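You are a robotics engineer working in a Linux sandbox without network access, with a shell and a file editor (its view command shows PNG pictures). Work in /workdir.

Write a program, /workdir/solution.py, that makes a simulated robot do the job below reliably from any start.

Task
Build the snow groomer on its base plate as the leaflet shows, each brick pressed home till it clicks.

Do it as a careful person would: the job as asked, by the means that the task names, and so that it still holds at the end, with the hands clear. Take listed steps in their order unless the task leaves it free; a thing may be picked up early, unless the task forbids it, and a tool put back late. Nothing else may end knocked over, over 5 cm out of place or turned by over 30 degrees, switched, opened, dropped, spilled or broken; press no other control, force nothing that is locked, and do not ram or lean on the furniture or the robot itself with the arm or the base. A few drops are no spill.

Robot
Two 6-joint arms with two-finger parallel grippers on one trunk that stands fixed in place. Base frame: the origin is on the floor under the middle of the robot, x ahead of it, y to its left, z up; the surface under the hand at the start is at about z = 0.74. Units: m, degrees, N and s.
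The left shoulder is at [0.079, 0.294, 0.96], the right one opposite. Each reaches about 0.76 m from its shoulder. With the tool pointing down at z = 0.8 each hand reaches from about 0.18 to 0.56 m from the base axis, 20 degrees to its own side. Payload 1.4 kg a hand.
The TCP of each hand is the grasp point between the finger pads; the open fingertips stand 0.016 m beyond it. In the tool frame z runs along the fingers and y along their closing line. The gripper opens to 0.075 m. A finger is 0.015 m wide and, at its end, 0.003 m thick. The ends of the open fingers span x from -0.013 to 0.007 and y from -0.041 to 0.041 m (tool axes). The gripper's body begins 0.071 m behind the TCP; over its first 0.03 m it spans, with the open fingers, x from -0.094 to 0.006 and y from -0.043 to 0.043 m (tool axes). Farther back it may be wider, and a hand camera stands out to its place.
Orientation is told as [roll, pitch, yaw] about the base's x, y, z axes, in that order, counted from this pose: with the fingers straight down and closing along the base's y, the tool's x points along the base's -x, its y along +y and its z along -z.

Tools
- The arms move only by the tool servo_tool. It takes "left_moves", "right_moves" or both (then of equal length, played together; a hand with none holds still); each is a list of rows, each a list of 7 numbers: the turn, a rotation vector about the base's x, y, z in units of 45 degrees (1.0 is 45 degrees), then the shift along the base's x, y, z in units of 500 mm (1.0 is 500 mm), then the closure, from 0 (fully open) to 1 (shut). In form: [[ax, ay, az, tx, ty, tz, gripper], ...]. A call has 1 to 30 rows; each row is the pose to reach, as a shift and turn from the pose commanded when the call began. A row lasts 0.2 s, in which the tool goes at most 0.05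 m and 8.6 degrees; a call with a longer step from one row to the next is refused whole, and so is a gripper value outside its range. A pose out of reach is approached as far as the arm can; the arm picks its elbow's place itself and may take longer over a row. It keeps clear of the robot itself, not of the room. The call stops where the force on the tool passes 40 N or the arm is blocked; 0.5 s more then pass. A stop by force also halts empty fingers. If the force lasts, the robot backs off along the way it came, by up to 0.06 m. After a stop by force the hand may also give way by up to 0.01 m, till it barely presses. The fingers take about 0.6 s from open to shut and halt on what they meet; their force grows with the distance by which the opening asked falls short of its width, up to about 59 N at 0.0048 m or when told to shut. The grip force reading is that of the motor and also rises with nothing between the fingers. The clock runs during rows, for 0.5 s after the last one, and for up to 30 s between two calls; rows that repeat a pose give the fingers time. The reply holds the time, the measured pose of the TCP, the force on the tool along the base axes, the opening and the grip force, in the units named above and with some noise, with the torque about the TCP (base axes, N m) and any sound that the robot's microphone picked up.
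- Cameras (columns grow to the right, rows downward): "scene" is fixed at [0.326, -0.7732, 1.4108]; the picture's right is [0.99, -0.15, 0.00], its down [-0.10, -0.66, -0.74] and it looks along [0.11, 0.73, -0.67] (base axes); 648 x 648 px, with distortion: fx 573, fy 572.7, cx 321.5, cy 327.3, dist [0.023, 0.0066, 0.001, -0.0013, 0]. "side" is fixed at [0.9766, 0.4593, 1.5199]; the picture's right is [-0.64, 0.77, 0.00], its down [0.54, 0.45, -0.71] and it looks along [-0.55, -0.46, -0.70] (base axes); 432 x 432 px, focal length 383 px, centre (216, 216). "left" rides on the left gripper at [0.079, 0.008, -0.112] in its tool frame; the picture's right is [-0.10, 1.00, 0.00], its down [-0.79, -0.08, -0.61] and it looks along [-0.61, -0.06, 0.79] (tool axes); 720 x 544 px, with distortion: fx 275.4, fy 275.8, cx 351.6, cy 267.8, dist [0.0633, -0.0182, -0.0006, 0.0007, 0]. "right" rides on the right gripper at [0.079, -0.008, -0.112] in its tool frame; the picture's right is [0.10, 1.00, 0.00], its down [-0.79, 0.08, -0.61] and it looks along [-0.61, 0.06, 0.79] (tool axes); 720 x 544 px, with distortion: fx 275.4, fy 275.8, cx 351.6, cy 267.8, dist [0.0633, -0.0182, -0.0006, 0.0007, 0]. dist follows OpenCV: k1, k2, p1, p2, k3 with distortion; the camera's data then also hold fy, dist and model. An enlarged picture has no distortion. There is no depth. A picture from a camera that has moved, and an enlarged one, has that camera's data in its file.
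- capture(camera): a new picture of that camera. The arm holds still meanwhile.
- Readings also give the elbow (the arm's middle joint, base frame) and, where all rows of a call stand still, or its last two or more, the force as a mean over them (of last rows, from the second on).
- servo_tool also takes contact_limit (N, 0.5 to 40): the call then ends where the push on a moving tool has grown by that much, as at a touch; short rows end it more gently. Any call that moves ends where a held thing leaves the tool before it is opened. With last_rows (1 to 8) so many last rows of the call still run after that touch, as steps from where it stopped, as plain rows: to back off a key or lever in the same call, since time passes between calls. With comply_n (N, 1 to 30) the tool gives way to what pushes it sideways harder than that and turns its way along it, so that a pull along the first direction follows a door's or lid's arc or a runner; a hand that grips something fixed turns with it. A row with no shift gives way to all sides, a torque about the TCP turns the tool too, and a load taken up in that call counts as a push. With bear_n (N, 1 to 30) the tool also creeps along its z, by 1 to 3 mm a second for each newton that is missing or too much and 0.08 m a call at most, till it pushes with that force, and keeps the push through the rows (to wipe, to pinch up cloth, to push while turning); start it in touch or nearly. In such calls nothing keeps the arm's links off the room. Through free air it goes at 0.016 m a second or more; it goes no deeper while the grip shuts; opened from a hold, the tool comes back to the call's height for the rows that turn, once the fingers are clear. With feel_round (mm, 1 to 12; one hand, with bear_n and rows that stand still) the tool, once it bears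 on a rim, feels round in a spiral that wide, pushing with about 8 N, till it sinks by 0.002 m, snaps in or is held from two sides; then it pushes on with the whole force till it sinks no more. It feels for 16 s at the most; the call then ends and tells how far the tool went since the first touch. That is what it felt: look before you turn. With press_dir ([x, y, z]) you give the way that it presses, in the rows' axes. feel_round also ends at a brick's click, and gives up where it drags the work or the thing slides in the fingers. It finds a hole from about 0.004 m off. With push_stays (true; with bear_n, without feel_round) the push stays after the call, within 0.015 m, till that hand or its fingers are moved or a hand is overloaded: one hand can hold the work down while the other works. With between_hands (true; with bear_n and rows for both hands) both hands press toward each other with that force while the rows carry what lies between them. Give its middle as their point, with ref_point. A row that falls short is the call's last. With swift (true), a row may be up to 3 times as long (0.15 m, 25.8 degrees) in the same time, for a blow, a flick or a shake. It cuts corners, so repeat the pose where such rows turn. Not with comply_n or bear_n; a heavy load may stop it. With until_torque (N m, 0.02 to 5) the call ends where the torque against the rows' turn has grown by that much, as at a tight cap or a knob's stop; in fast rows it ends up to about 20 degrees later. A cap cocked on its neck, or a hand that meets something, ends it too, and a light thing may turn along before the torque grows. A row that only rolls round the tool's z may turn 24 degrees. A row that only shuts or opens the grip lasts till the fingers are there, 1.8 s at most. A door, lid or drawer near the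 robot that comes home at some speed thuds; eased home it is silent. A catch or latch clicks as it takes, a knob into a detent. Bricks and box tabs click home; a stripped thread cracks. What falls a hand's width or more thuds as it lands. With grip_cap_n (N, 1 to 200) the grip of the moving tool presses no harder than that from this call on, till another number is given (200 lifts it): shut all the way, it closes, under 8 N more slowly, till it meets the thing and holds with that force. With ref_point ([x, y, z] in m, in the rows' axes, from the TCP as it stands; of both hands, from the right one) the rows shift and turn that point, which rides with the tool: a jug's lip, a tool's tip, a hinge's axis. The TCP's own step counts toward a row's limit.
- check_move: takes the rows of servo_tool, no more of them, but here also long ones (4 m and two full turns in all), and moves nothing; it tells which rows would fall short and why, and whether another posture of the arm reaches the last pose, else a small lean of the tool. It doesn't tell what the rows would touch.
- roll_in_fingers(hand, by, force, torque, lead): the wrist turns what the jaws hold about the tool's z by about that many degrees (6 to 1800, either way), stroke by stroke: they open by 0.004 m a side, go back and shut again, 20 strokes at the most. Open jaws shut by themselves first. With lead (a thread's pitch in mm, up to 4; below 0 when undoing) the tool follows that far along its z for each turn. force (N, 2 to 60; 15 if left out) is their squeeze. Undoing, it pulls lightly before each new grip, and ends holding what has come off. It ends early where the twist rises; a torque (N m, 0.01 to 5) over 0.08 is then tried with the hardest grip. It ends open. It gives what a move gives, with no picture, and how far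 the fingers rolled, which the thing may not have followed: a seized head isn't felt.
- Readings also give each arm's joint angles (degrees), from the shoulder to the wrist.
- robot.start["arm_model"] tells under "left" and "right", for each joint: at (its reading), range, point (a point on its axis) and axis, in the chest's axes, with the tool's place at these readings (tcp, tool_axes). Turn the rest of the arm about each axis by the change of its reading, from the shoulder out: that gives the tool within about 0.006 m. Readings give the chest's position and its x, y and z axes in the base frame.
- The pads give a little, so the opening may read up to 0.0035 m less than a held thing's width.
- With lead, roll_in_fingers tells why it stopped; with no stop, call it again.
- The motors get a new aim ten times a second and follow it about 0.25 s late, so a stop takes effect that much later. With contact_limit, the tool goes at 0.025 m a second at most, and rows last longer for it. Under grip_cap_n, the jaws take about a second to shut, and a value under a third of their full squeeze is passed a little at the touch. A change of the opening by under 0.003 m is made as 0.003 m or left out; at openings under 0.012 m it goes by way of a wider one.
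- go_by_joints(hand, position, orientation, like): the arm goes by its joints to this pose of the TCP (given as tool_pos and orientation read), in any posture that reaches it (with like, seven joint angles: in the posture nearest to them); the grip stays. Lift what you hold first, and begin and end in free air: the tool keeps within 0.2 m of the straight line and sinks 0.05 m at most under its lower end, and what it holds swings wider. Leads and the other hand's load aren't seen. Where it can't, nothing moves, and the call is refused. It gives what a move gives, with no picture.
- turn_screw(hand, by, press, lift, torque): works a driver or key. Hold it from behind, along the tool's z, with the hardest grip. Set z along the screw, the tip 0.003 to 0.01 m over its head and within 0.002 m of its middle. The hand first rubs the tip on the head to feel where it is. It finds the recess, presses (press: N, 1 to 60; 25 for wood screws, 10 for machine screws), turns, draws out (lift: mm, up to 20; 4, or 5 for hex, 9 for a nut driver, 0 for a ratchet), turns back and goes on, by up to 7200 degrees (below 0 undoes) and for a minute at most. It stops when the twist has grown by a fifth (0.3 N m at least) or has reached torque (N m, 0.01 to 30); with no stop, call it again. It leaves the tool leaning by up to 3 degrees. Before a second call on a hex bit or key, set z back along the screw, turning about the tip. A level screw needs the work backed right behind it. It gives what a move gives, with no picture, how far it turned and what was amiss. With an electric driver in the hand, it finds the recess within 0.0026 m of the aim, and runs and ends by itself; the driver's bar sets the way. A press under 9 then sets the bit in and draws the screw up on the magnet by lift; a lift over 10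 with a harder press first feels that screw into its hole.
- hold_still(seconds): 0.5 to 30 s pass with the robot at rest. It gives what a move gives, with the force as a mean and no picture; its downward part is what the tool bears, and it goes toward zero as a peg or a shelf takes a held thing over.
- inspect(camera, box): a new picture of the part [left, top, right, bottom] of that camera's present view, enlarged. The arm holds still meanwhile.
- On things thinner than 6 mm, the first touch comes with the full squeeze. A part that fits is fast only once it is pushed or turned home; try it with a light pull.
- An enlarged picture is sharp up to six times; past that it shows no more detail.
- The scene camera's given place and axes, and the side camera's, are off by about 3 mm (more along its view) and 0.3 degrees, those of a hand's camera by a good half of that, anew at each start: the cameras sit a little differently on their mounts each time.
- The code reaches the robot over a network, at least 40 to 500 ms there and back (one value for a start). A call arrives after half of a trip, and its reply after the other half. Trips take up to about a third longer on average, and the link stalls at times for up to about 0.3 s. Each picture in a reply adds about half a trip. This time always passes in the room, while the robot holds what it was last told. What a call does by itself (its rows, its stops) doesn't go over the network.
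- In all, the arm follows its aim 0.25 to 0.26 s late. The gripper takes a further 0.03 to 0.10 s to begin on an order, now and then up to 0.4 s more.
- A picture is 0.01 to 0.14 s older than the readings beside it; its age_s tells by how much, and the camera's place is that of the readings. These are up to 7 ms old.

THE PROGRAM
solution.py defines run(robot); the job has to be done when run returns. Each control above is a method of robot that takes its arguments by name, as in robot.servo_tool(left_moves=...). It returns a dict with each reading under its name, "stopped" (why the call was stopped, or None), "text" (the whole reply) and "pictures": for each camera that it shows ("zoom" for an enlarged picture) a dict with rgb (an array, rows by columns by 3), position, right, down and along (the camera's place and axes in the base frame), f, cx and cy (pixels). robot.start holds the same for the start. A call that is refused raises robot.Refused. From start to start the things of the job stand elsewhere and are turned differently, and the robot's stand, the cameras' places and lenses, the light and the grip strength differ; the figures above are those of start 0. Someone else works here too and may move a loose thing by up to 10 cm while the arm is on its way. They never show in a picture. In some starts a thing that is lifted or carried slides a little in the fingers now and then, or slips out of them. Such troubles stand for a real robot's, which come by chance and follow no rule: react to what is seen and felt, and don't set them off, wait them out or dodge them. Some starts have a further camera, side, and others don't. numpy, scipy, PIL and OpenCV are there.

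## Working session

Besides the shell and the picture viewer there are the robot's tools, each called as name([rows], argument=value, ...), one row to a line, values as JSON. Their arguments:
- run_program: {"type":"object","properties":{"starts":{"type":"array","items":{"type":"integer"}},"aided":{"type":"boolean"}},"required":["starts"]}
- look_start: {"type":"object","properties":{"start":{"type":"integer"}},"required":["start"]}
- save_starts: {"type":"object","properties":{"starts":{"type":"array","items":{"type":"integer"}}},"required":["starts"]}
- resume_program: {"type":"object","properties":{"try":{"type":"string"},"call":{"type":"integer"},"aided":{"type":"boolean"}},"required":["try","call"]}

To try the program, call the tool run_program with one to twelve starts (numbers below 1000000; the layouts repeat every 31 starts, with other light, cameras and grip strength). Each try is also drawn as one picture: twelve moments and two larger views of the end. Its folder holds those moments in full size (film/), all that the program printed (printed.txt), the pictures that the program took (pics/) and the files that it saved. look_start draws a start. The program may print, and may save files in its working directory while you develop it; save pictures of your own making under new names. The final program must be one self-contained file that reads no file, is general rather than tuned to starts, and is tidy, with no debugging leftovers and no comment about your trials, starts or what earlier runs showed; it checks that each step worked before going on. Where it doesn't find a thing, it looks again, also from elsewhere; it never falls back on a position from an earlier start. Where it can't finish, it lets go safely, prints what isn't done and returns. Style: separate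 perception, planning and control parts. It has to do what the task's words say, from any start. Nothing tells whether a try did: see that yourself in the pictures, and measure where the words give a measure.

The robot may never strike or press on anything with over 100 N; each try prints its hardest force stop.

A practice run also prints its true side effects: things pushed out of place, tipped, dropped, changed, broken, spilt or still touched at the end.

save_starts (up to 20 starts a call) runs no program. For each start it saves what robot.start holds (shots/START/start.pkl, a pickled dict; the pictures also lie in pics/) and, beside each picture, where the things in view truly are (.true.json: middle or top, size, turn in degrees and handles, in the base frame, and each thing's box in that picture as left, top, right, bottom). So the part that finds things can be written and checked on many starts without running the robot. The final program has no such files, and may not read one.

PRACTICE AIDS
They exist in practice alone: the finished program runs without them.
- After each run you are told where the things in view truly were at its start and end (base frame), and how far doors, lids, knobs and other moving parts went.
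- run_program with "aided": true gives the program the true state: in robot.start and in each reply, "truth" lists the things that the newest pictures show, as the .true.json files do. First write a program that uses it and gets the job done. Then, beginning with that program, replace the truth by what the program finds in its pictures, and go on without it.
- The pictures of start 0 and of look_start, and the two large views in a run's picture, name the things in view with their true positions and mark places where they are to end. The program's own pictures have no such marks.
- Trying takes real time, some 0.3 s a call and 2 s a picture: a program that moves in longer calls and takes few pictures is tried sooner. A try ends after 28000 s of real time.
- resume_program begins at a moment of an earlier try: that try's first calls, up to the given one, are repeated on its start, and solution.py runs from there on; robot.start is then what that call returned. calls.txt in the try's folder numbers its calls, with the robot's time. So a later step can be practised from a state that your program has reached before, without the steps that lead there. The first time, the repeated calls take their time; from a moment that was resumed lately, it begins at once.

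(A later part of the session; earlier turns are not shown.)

```bash
cd /workdir; wc -l src/*.py dev/*.py dev/*.sh
```

```text
# Notes
## Leaflet (same 15 bricks in all 31 layouts). Plate 12 (u) x 8 (v), pitch 16 mm, brick 19.2 high, plates 6.4, studs ~4.2
step2: grey 2x4 u0-1 v2-5 L0; yellow slope 2x4 u10-11 v2-5 L0 (studs u=10, slopes to +u)
step3: black slope 2x2 u7-8 v1-2 and v5-6 L0 (studs u=7)
step4: black 2x4 u3-6 v1-2 and v5-6 L0
step5: yellow 1x2 u7 v1-2, v5-6 L1; red 2x6 u5-6 v1-6 L1
step6: red 2x6 u3-4 v1-6 L1
step7: white 2x4 u5-6 v2-5 L2
step8: red plate 2x4 u5-6 v2-5 L3; red slope 2x4 u3-4 v2-5 L2 (studs u=4, slopes to -u)
step9: grey round 1x1 u4 v2 L3; orange round 2x2 u5-6 v3-4 L3+1/3
shots/N/ hold start.pkl + truth for layouts 0..30
   178 src/a_geometry.py
   146 src/b_bricks.py
   257 src/c_vision.py
   327 src/d_survey.py
   142 src/e_calib.py
   197 src/f_plan.py
   460 src/g_grasps.py
   197 src/h_arm.py
   477 src/i_work.py
   242 src/j_job.py
    16 dev/calfit.py
    13 dev/capture.py
    22 dev/cases.py
    11 dev/cmd.py
    12 dev/collect.py
    20 dev/collect2.py
    16 dev/far.py
    14 dev/fits.py
    14 dev/hyst.py
    38 dev/lag.py
    24 dev/landings.py
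    19 dev/layouts.py
     4 dev/load.py
    26 dev/logs.py
    15 dev/misses.py
    13 dev/mosaic.py
    14 dev/moves.py
     9 dev/pics.py
    10 dev/plot.py
    13 dev/rect.py
    17 dev/replay.py
    17 dev/seated.py
    20 dev/sheet.py
    19 dev/stats.py
     5 dev/sub.py
    36 dev/test_plan.py
    16 dev/test_survey.py
    37 dev/tools.py
    74 dev/trace.py
     2 dev/x_feel.py
    33 dev/x_search.py
    10 dev/x_var.py
     3 dev/build.sh
     4 dev/show.sh
  3239 total
```

```bash
cd /workdir; cat src/h_arm.py
```

```text
# ======================================================================================
# Control: moving and looking with one arm
# ======================================================================================

class Mishap(Exception):
    """A step went wrong; what the world no longer knows has been struck from it."""


class OutOfReach(Mishap):
    """A closer look has shown that the step can't be taken as planned."""


class Link:
    """Passes calls to the robot and keeps its newest readings."""

    def __init__(self, robot):
        self.robot, self.readings = robot, dict(robot.start)
        self.clicks = self.pops = 0     # a brick clicks as it goes home and pops if it comes loose again

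    @property
    def bricks_home(self):
        return self.clicks - self.pops

    def call(self, name, **arguments):
        try:
            reply = getattr(self.robot, name)(**arguments)
        except self.robot.Refused as refusal:
            raise Mishap(f"the robot refused a call: {refusal}") from None
        self.readings.update(reply)
        heard = str(reply.get("heard", ""))
        self.clicks += heard.count("click")
        self.pops += heard.count("pop")
        return reply


def cut_short(reply):
    return bool(reply["stopped"]) or "out of reach" in reply["text"]


def zoom_box(view, points, least, most_zoom=5.5):
    """A box of the view's proportions round these points, no smaller than `least` pixels across."""
    pixels = view.project(points).clip(0, view.size)
    low, high = pixels.min(0), pixels.max(0)
    share = np.clip(max(((high - low) / view.size).max(), least / view.size[0]), 1 / most_zoom, 1)
    half = view.size * share / 2
    middle = np.clip((low + high) / 2, half, view.size - half)
    return [int(round(edge)) for edge in np.r_[middle - half, middle + half]]


class Camera:
    def __init__(self, link, name):
        self.link, self.name = link, name
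        self.lens = View(link.readings["pictures"][name])

    def look(self, points=None, least=0):
        """A new picture, enlarged round the points if any are given."""
        if points is None:
            return View(self.link.call("capture", camera=self.name)["pictures"][self.name])
        box = zoom_box(self.lens, points, least)
        return View(self.link.call("inspect", camera=self.name, box=box)["pictures"]["zoom"])


class Arm(Camera):
    """One arm and its camera. Poses given to it and told by it are true ones, as far as its errors are known."""

    ROW_SHIFT, ROW_TURN = 0.04, np.radians(7.5)
    STIFFNESS = np.array([300, 300, 200, 12, 12, 12])       # of the joints' motors, N m to a radian

    def __init__(self, link, name):
        super().__init__(link, name)
        kinematics = Kinematics(link.readings["arm_model"][name], np.array(link.readings["chest position"]))
        self.model = ArmModel(kinematics, inv(self.read) @ self.lens.told)
        self.closure = 0.0
        self.command = self.read    # what the readings would tell if nothing held the hand up

    def __repr__(self):
        return self.name + " hand"

    def reading(self, what):
        return self.link.readings[f"{self.name}_{what}"]

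    @property
    def read(self):
        rotation = Rotation.from_euler("xyz", self.reading("orientation"), degrees=True).as_matrix()
        return frame(self.reading("tool_pos"), rotation @ TOOL_DOWN)

    @property
    def q(self):
        return np.radians(self.reading("joint angles"))[self.model.kinematics.used]

    @property
    def opening(self):
        return float(self.reading("opening"))

    @property
    def force(self):
        return np.array(self.reading("contact_force"))

    @property
    def pose(self):
        return self.model.correction(self.q) @ self.read

    @property
    def aimed(self):
        """The true pose that the hand would have if nothing held it up."""
        return self.model.correction(self.q) @ self.command

    def as_read(self, pose):
        """What the readings will tell when the hand truly has this pose."""
        q = self.model.joints(pose)
        return inv(self.model.correction(self.q if np.isnan(q).any() else q)) @ pose

    def exerting(self, force, torque):
        """The command with which the soft motors push down with that force and turn with that torque about the TCP."""
        kinematics, q = self.model.kinematics, self.q
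        give = kinematics.torques(q, np.r_[-force * UP, torque]) / self.STIFFNESS
        return displaced(self.read, displacement(kinematics.forward(q), kinematics.forward(q + give)))

    def pushing(self, force, point):
        """The command with which the hand pushes straight down through a point."""
        return self.exerting(force, np.cross(point - self.pose[:3, 3], -force * UP))

    def play(self, commands, **options):
        """Sends a list of commands as the rows of one call. Where the robot changes the last, the load tells it."""
        steps = [displacement(self.command, command) for command in commands]
        rows = [[*np.degrees(step[3:]) / 45, *step[:3] / 0.5, self.closure] for step in steps]
        reply = self.link.call("servo_tool", **{self.name + "_moves": np.array(rows).tolist()}, **options)
        self.command = commands[-1]
        if cut_short(reply) or "bear_n" in options:
            self.command = self.exerting(max(self.force[2], 0), -np.array(self.reading("wrist_torque")))
        return reply

    def rows_through(self, commands, row_shift, least=1):
        rows, start = [], self.command
        for goal in commands:
            distance, angle = gap(start, goal)
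            count = int(np.ceil(max(distance / row_shift, angle / self.ROW_TURN, least)))
            rows += [between(start, goal, k / count) for k in range(1, count + 1)]
            start = goal
        return rows

    def steer(self, *goals, row_shift=ROW_SHIFT, **options):
        """Takes the command through the poses in straight lines; ends early where a call is cut short."""
        rows = self.rows_through([self.as_read(goal) for goal in goals], row_shift)
        for first in range(0, len(rows), 30):
            reply = self.play(rows[first:first + 30], **options)
            if cut_short(reply):
                break
        return reply

    def move(self, *goals, **options):
        """Steers from free air, where the command counts as being where the hand is."""
        self.command = self.read
        return self.steer(*goals, **options)

    def lean(self, command):
        """Changes the push on what the hand rests on, and waits for the force to be read."""
        return self.play(self.rows_through([command], self.ROW_SHIFT, 4) + [command] * 2)

    def press(self, force, point):
        """Makes up what is missing of that force, straight down through a point."""
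        more = displacement(self.pushing(max(self.force[2], 0), point), self.pushing(force, point))
        return self.lean(displaced(self.command, more))

    def bear(self, force, rows):
        """Creeps down, for so many rows, till it pushes with that force."""
        return self.play([self.command] * rows, bear_n=force, press_dir=(-UP).tolist())

    def set_opening(self, opening):
        """The opening that the next rows will ask for."""
        self.closure = float(np.clip(1 - opening / OPEN, 0, 1))

    def grip(self, opening):
        self.set_opening(opening)
        return self.play([self.command])

    def placed(self, view):
        """Puts a view of this hand's camera where it truly was."""
        view.tool = self.model.correction(view.q) @ view.read
        view.pose, view.leeway = view.tool @ self.model.true_mount, self.model.leeway
        return view

    def mounted(self, view):
        """Places a new view and marks what the hand hides in it."""
        mount = self.model.true_mount
        view.q, view.read = self.q, view.told @ inv(self.model.mount)
        self.placed(view)
        view.blockers = [hull_planes(apply(inv(mount), block)) for block in hand_blocks(self.opening, 0.001)]
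        view.hand_mask = np.any([silhouette(view, apply(view.tool, block))
                                 for block in hand_blocks(self.opening, 0.004)], axis=0)
        return view

    def look(self, points=None, least=0):
        self.lens.pose = self.pose @ self.model.true_mount
        return self.mounted(super().look(points, least))
```

```bash
cd /workdir; cat src/i_work.py
```

```text
# ======================================================================================
# Control: taking, setting down and pressing home
# ======================================================================================

FIRM, HARD, HARDEST = (18, 30), (36,), (46,)    # steps of a push, N; the robot's own limit cuts the last one short


@dataclass
class Load:
    brick: Brick
    grasp: Grasp
    held: np.ndarray        # the brick's pose in the tool's frame
    score: float = 1.0
    seen: bool = True


class Hand(Arm):
    """An arm with its skills. Each looks before it acts, checks the outcome and raises Mishap if that is wrong."""

    def __init__(self, link, name, world):
        super().__init__(link, name)
        self.world, self.load, self.parked = world, None, False

    def hold(self, load):
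        self.load, self.world.in_hand = load, load and load.brick

    def mounted(self, view):
        view = super().mounted(view)
        if self.load:
            view.hand_mask |= covered(view, [(self.load.brick.shape, view.tool @ self.load.held)], 0.003)
        return view

    # ---- getting about

    def checked(self, reply):
        if self.load and ("left the tool" in reply["text"] or self.opening < self.load.grasp.width - 0.006):
            brick = self.load.brick
            brick.pose = self.pose @ self.load.held
            self.world.dropped.append(brick)
            self.hold(None)
            raise Mishap(f"the {brick.shape} slipped out of the {self}")
        return reply

    def go(self, goal, over=0.012):
        """Goes up, across and down to the goal, clear of all known things."""
        points = hand_points(0.03, OPEN)
        if self.load:
            points = np.r_[points, apply(self.load.held, footing(self.load.brick.shape))]
        self.parked = False
        poses = route(self.model, self.pose, goal, points, self.world, over)
        if self.checked(self.move(*poses, row_shift=0.026 if self.load else self.ROW_SHIFT))["stopped"]:
            raise Mishap(f"the {self} was stopped on its way")

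    def park(self):
        if not self.parked:
            self.go(stance(self.model, 25 * np.sign(self.model.base[1]), 0.24, 0.26, 15), 0.04)
            self.parked = True

    def rise(self, height):
        """Goes straight up. What is left of a push takes up part of the way, so it goes on till it is there."""
        goal = within_reach(self.model, raised(self.pose, height))
        for _ in range(5):
            self.checked(self.move(goal, row_shift=0.015))
            if (goal - self.pose)[2, 3] < 0.003:
                break

    def ease(self, point):
        """Takes a push through that point off, down to a light touch."""
        for _ in range(3):
            self.checked(self.lean(self.pushing(3, point)))
            if self.force[2] < 7:
                break

    def lower(self, goal, short):
        """Goes down to the goal gently; tells whether something held it up by more than `short`."""
        for limit in (10, 18):
            if not self.checked(self.move(goal, row_shift=0.005, contact_limit=limit))["stopped"] or self.force[2] > 6:
                break
        return (self.pose - goal)[2, 3] > short

    # ---- taking

    def aim(self, pose, grasp, locate):
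        """Hovers over a thing till a look confirms where it is; returns its pose as this hand sees it."""
        over = 0.016 if grasp.touch else 0.028
        self.set_opening(grasp.opening)
        self.go(raised(pose @ grasp.approach, over + 0.008))
        for span in (0.016, 0.005, 0.004):
            pose = locate(pose, span)
            if reach_margin(self.model, pose @ grasp.approach) < 0.5:
                raise OutOfReach(f"the {self} doesn't reach far enough")
            hover = raised(pose @ grasp.approach, over)
            if span < 0.01 and np.linalg.norm((hover - self.pose)[:2, 3]) < 0.003:
                break
            self.move(hover)
        return pose

    def straddle(self, pose, grasp, locate):
        """Sets the fingertips down on the face beside two rows of studs; returns the thing's pose then.

        They push only once the studs are between them, since a push on its rim would tip a brick over."""
        rest, over = pose, STUD_HEIGHT + 0.003
        self.move(raised(pose @ grasp.approach, over), row_shift=0.005)
        for _ in range(14):
            pose = locate(slid(rest, pose), 0.004)
            target = slid(rest, pose) @ grasp.approach
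            miss, height = (self.pose - target)[:3, 3], (self.pose - pose @ grasp.approach)[2, 3]
            down = (target - self.aimed)[2, 3]
            if height < 0.0031 and abs(miss @ target[:3, 1]) < 0.0025 and np.linalg.norm(miss[:2]) < 0.0035:
                if grasp.width > PITCH:
                    self.grip(grasp.width + 0.001)
                self.steer(raised(self.aimed, down - 0.0025), row_shift=0.002)
                return slid(rest, pose)
            if height < STUD_HEIGHT + 0.0006:
                self.steer(raised(self.aimed, down + over + 0.001), row_shift=0.004)
            elif abs(miss @ target[:3, 1]) > 0.0011 or np.linalg.norm(miss[:2]) > 0.0022:
                self.move(shifted(raised(target, over), miss * [0.1, 0.1, 0]), row_shift=0.004)
            else:
                self.move(raised(self.pose, 0.0008 - miss[2]), row_shift=0.003)
        self.rise(0.03)
        raise Mishap(f"the {self} doesn't get its fingertips down beside the studs")

    def take(self, pose, grasp, locate):
        """Shuts the fingers on a thing that `locate` finds near this pose; returns its pose in the tool's frame."""
        pose = self.aim(pose, grasp, locate)
        if grasp.touch:
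            pose = self.straddle(pose, grasp, locate)
        elif self.lower(pose @ grasp.approach, 0.0045):
            self.rise(0.03)
            raise Mishap(f"the {self} touched something on its way down")
        self.grip(0)
        width = self.opening
        if not -0.0042 < width - grasp.width < 0.002:
            self.grip(grasp.opening)
            self.rise(0.035)
            raise Mishap(f"the {self} shut at {width * 1000:.0f} mm instead of {grasp.width * 1000:.0f} mm")
        held = inv(self.pose) @ pose @ grasp.approach @ inv(grasp.pose)
        held[1, 3] = inv(grasp.pose)[1, 3]
        return held

    def locate_brick(self, brick, pose, span):
        """Looks for a loose brick within `span` of this pose; returns its pose as this hand sees it."""
        world, shape = self.world, brick.shape
        view = self.look(apply(pose, shape.outline * (1 + (span + 0.004) / shape.half.min() * np.r_[1, 1, 0])), 150)
        pose, score = fit_near(view, shape, pose, span, world.things(brick))
        if score < 0.45:
            world.loose.remove(brick)
            raise Mishap(f"the {shape} isn't where it was")
        world.place(brick, pose)
        return pose

    def pick(self, brick, grasp):
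        held = self.take(brick.pose, grasp, functools.partial(self.locate_brick, brick))
        self.world.loose.remove(brick)
        self.hold(Load(brick, grasp, held))
        self.rise(0.03)
        self.measure_load()

    def measure_load(self):
        """Measures how the brick sits in the fingers. Only a close view tells its distance well."""
        load = self.load
        view = self.look(apply(self.pose @ load.held, load.brick.shape.outline * 1.3))
        held, score = fit_held(view, load.brick.shape, load.held, load.score)
        load.seen = score > 0.35
        if load.seen:
            load.held, load.score = held, score

    def look_at_load(self, more):
        """A view of the brick in the fingers and of further points; it is measured anew if it has slid."""
        load = self.load
        view = self.look(np.r_[apply(self.pose @ load.held, load.brick.shape.outline * 1.3), more], 150)
        if not (load.seen and sits_as_before(view, load.brick.shape, load.held)):
            self.measure_load()
        return view

    # ---- setting down

    def let_go(self, opening):
        """Opens while it still pushes lightly, so that the fingers don't prise up what they held."""
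        self.hold(None)
        self.grip(opening)
        if self.opening < opening - 0.002:
            self.grip(self.opening)         # fingers that strain against studs would lift the plate
        self.rise(0.042)

    def put_down(self):
        load = self.load
        self.checked(self.bear(4, 7))
        self.world.place(load.brick, self.pose @ load.held)
        self.world.loose.append(load.brick)
        self.let_go(load.grasp.opening)

    def put(self, goal):
        self.go(raised(goal, 0.03) @ inv(self.load.held))
        self.measure_load()
        if self.lower(goal @ inv(self.load.held), 0.01):
            self.rise(0.03)
            raise Mishap(f"something is in the way of the {self.load.brick.shape}")
        self.put_down()

    # ---- the plate

    def locate_plate(self, guesses, span, view=None, others=()):
        world = self.world
        view = view or self.look(apply(guesses[0], BASE_PLATE.corners * 1.2), 300)
        pose, score = fit_model(view, world.model(), guesses, [*others, *world.bricks()], span)
        world.plate_lost = score < (0.5 if span > 0.004 else 0.35)
        if world.plate_lost:
            raise Mishap("the base plate isn't where it was")
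        world.plate = world.level(pose)
        return pose

    def track_plate(self, pose, span):
        return self.locate_plate([pose], 0.6 * span)

    def drag(self, grasp, goal):
        """Slides the plate over the mat by two rows of its studs."""
        world = self.world
        held = self.take(world.plate, grasp, self.track_plate)
        slack = raised(inv(world.plate) @ self.pose @ held, -0.001)
        reply = self.steer(*(plate_path(world.plate, goal, 9)[1:] @ slack @ inv(held)), row_shift=0.012)
        world.plate = world.level(self.pose @ held)
        self.ease(self.pose[:3, 3])
        self.let_go(grasp.opening)
        self.locate_plate([world.plate], 0.008)
        if reply["stopped"]:
            raise Mishap("the base plate didn't slide all the way")

    # ---- the model

    @property
    def unclicked(self):
        return len(self.world.built) - self.link.bricks_home

    def tamp(self, poke):
        """Presses on the model's studs with the fingertips, harder and harder, till no click is missing."""
        target = self.aim(self.world.plate, poke, self.track_plate) @ poke.pose
        self.move(raised(target, -0.004), row_shift=0.005)
        tips = apply(self.pose, PAD)
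        spot = tips[tips[:, 2] < tips[:, 2].min() + 0.002].mean(0)
        for force in FIRM + HARD + HARDEST:
            if self.unclicked > 0 and gap(self.pose, target)[0] < 0.008 + 0.0003 * self.force[2]:
                self.press(force, spot)
        self.ease(spot)
        self.rise(0.04)

    def check_seat(self, seat):
        """Looks at the model. A brick that hasn't clicked and plainly isn't in its seat counts as loose again."""
        world = self.world
        self.grip(OPEN)
        view = self.look(apply(world.plate, BASE_PLATE.corners * 1.2), 300)
        plate = self.locate_plate([world.plate], 0.009, view)
        others = [(shape, plate @ pose) for shape, pose in world.model(seat)] + world.bricks()
        pose = elsewhere(view, seat.shape, plate @ seat.pose, others)
        if pose is not None:
            world.built.remove(seat)
            world.dropped.append(Brick(seat.shape, pose))
            raise Mishap(f"the {seat.shape} isn't in its seat")


class Insertion:
    """Brings the brick in a hand over its place, lines it up by sight and presses it onto the studs."""

    HOVER = STUD_HEIGHT + 0.003
    NEAR, WIDE = 0.003, 0.009       # how far from where it is thought to be the plate is looked for
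    STROKE = 0.0022
    LANDINGS, RUBS, LOOKS = 3, 8, 8

    def __init__(self, hand, seat, place):
        self.hand, self.world, self.seat, self.place = hand, hand.world, seat, place
        self.load, self.plate = hand.load, hand.world.plate
        self.rest = self.plate @ place      # the place as it showed while nothing touched the model
        self.touching, self.home_before = False, hand.link.bricks_home

    @property
    def clicked(self):
        return self.hand.link.bricks_home > self.home_before

    @property
    def brick(self):
        return self.hand.pose @ self.load.held

    @property
    def target(self):
        """The place as it is with the plate flat on the mat, though the brick may be rocking or lifting that."""
        return slid(self.rest, self.plate @ self.place)

    def tool_for(self, shift):
        """The tool's pose with the brick shifted so from its place, in the plate's axes."""
        return self.plate @ shifted(self.place, shift) @ inv(self.load.held)

    def measure(self, span=NEAR):
        """Looks at brick and plate in one picture; returns the brick's pose from its place."""
        reach, rim = (0.045, BASE_PLATE.half) if span == self.NEAR else (0.2, BASE_PLATE.half + 0.02)
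        around = (self.place[:2, 3] + box_points((-reach, -reach), (reach, reach))).clip(-rim, rim)
        view = self.hand.look_at_load(apply(self.plate, np.c_[around, [THIN] * len(around)]))
        if not self.load.seen:
            raise Mishap(f"the {self.seat.shape} doesn't show in the {self.hand} as it should")
        brick, guesses = view.tool @ self.load.held, [self.plate]
        if self.touching:       # the arm bends under a push, and the plate may have gone along with the brick
            bent = (inv(self.plate @ self.place) @ brick)[2, 3] - STUD_HEIGHT
            guesses += [raised(self.plate, bent)] * bool(abs(bent) > 0.0015) + [raised(brick, -0.002) @ inv(self.place)]
        self.plate = self.hand.locate_plate(guesses, span, view, [(self.seat.shape, brick)])
        if not self.touching:
            self.rest = self.plate @ self.place
        return inv(self.plate @ self.place) @ brick

    def measure_in_touch(self):
        try:
            return self.measure()
        except Mishap:
            return self.measure(self.WIDE)

    def offset(self, error):
        """How far sideways this pose takes the brick's worst socket from its stud."""
        sockets = self.seat.shape.studs * [1, 1, 0]
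        return np.linalg.norm((apply(error, sockets) - sockets)[:, :2], axis=1).max()

    def seems_caught(self, error):
        """Whether the studs' rims seem to have found the sockets, which lets the brick sink a little."""
        return error[2, 3] < 0.0038 and self.offset(error) < 0.001 or error[2, 3] < 0.0044 and self.offset(error) < 0.00045

    def on_studs(self, error):
        return error[2, 3] < 0.0025 and self.offset(error) < 0.001 or error[2, 3] < 0.0034 and self.offset(error) < 0.0006

    def finger_room(self, opening):
        return spare_room(built_before(self.seat), self.place @ inv(self.load.held), self.load.grasp, opening).min()

    def way_in(self):
        """The shift at which the brick is over its neighbours and clear of their walls."""
        blocks, foot = built_before(self.seat), apply(raised(self.place, self.HOVER), footing(self.seat.shape))
        asides = sorted(box_points((-0.003, -0.003), (0.003, 0.003), 0.0029), key=np.linalg.norm)
        aside = max(asides, key=lambda a: min(blocks.room(foot + np.r_[a, 0]).min().round(4), 0.0028))
        return np.r_[aside, self.HOVER + max(blocks.lift(foot, 0.012), 0)]

    def approach(self):
        hand, shift = self.hand, self.way_in()
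        hand.go(self.tool_for(shift + UP * 0.013))
        self.measure(self.WIDE)
        if self.finger_room(self.load.grasp.release) < -0.0015:
            raise Mishap(f"the {self.seat.shape} sits in the fingers so that they would meet the model")
        for _ in range(3):
            if shift[2] > self.HOVER + 0.004:
                hand.checked(hand.move(self.tool_for(shift + UP * 0.004), row_shift=0.006))
                self.measure()
            if not hand.lower(self.tool_for(np.r_[shift[:2], self.HOVER]), 0.0045):
                return
            hand.rise(0.014)
            self.measure(self.WIDE)
        hand.rise(0.03)
        raise Mishap(f"the {self.seat.shape} touches something on its way in")

    def axes(self):
        """The ways out from the arm's base and across the arm, in the axes of the brick's place."""
        out = unit(np.r_[self.brick[:2, 3] - self.hand.model.base, 0] @ self.target[:3, :3] * [1, 1, 0])
        return out, np.cross(UP, out)

    def amiss(self):
        """How far the brick is off across the arm, and the turn that it needs if that is worth stirring the wrist."""
        error = inv(self.target) @ self.brick
        turned = rotvec(error)
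        tilted, swung = tilt_of(error) > np.radians(1.0), self.offset(upright(0, 0, 0, turned[2])) > 0.0003
        return error[:3, 3] @ self.axes()[1], -turned * [0.85 * tilted, 0.85 * tilted, swung]

    def guide(self, ways, by, row_shift):
        """Turns the brick by so much and steers it through ways, each (out of its place, further across, height).

        The hand hunts in and out round its command, and a touch holds it up, so it is the command that is placed."""
        hand, target, (out, across) = self.hand, self.target, self.axes()
        aimed = inv(target) @ hand.aimed @ self.load.held
        goals = [target @ frame(out * far + across * (aimed[:3, 3] @ across + aside) + UP * height, turn(by) @ aimed[:3, :3])
                 @ inv(self.load.held) for far, aside, height in ways]
        hand.checked(hand.steer(*goals, row_shift=row_shift))

    def line_up(self):
        """Lines the brick up just over its studs. A small step wouldn't get through the play of the joints."""
        hand = self.hand
        for look in range(1, self.LOOKS + 1):
            self.measure()
            if hand.model.margin(self.tool_for(0)) < 0:
                raise OutOfReach(f"the {hand} doesn't reach the place of the {self.seat.shape}")
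            hand.command = between(hand.command, hand.read, 1 / look)
            miss, by = self.amiss()
            if look > 1 and abs(miss) < 0.0006 and not by.any():
                return
            step = -np.sign(miss) * max(0.85 * abs(miss), 0.0006) * (abs(miss) > 0.0004)
            if look < self.LOOKS:
                self.guide([(0, step, self.HOVER)], by, 0.004)

    def rub(self, depth, beyond):
        """Rubs the brick in and out on the studs' tops while it goes across to its place, and `beyond` if it is off."""
        miss, by = self.amiss()
        sweep = -np.sign(miss) * (abs(miss) + beyond) * (abs(miss) + beyond > 0.0007)
        strokes = (1, -1, 1, -1) if sweep else (1, -1)
        height = STUD_HEIGHT - depth
        ways = [(self.STROKE * stroke, sweep * (k + 1) / len(strokes), height) for k, stroke in enumerate(strokes)]
        self.touching = True
        self.guide([(0, 0, height), *ways, (0.0004, sweep, height)], by, 0.0012)

    def push(self, forces):
        for force in forces:
            if not self.clicked:
                self.hand.checked(self.hand.press(force, self.brick[:3, 3]))

    def press_in(self):
        """Presses the brick down where it is; tells whether it went onto its studs."""
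        self.push(FIRM)
        if self.clicked or self.on_studs(self.measure_in_touch()):
            self.push(HARD)
            return True
        self.hand.ease(self.brick[:3, 3])
        self.measure_in_touch()
        return False

    def seek(self):
        """Rubs till the brick catches, and presses it in; tells whether that worked.

        Only under a very light touch does the brick slide on the studs instead of dragging the plate along."""
        depth = 0.0018
        for count in range(self.RUBS):
            self.rub(depth, 0.0004 + 0.0002 * min(count, 4))
            error = self.measure_in_touch()
            if error[2, 3] > STUD_HEIGHT + 0.0003:
                depth = min(depth + 0.0009, 0.0045)
            elif self.hand.force[2] > 2.5 or count % 2:
                depth -= 0.0007
            if (self.seems_caught(error) or count % 4 == 3 and self.offset(error) < 0.001) and self.press_in():
                return True
        return False

    def comes_off(self):
        """Lifts the brick a little; tells whether it came off the model. If not, it has lifted that too."""
        self.hand.rise(0.007)
        self.measure(self.WIDE)
        error = self.measure()
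        self.touching = error[2, 3] < 0.0038 and self.offset(error) < 0.002
        return not self.touching

    def press_back(self, forces):
        """Presses down a brick that may be holding the model up."""
        self.guide([(0, 0, 0.002)], np.zeros(3), 0.003)
        self.push(forces)

    def engage(self):
        """Gets the brick's sockets onto the studs and pushes it down; tells whether that worked."""
        for _ in range(self.LANDINGS):
            self.line_up()
            if self.seek():
                return True
            if not self.comes_off():
                self.press_back(FIRM + HARD)
                return True
        return False

    def run(self):
        hand, grasp = self.hand, self.load.grasp
        self.approach()
        try:
            engaged, sure = self.engage(), True
        except Mishap:
            if not (hand.load and self.touching):
                raise
            engaged, sure = True, False     # it may hold on the studs, and lifting it would lift the plate
            self.press_back(FIRM)
        if not engaged:
            hand.rise(0.04)
            raise Mishap(f"the {self.seat.shape} doesn't go onto its studs")
        hand.ease(self.brick[:3, 3])
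        self.world.plate = self.world.level(self.brick @ inv(self.place))
        hand.let_go(grasp.opening if self.finger_room(grasp.opening) > 0 else grasp.release)
        self.world.built.append(self.seat)
        if sure or self.clicked:
            hand.locate_plate([self.world.plate], 0.009)
        else:
            hand.check_seat(self.seat)
```

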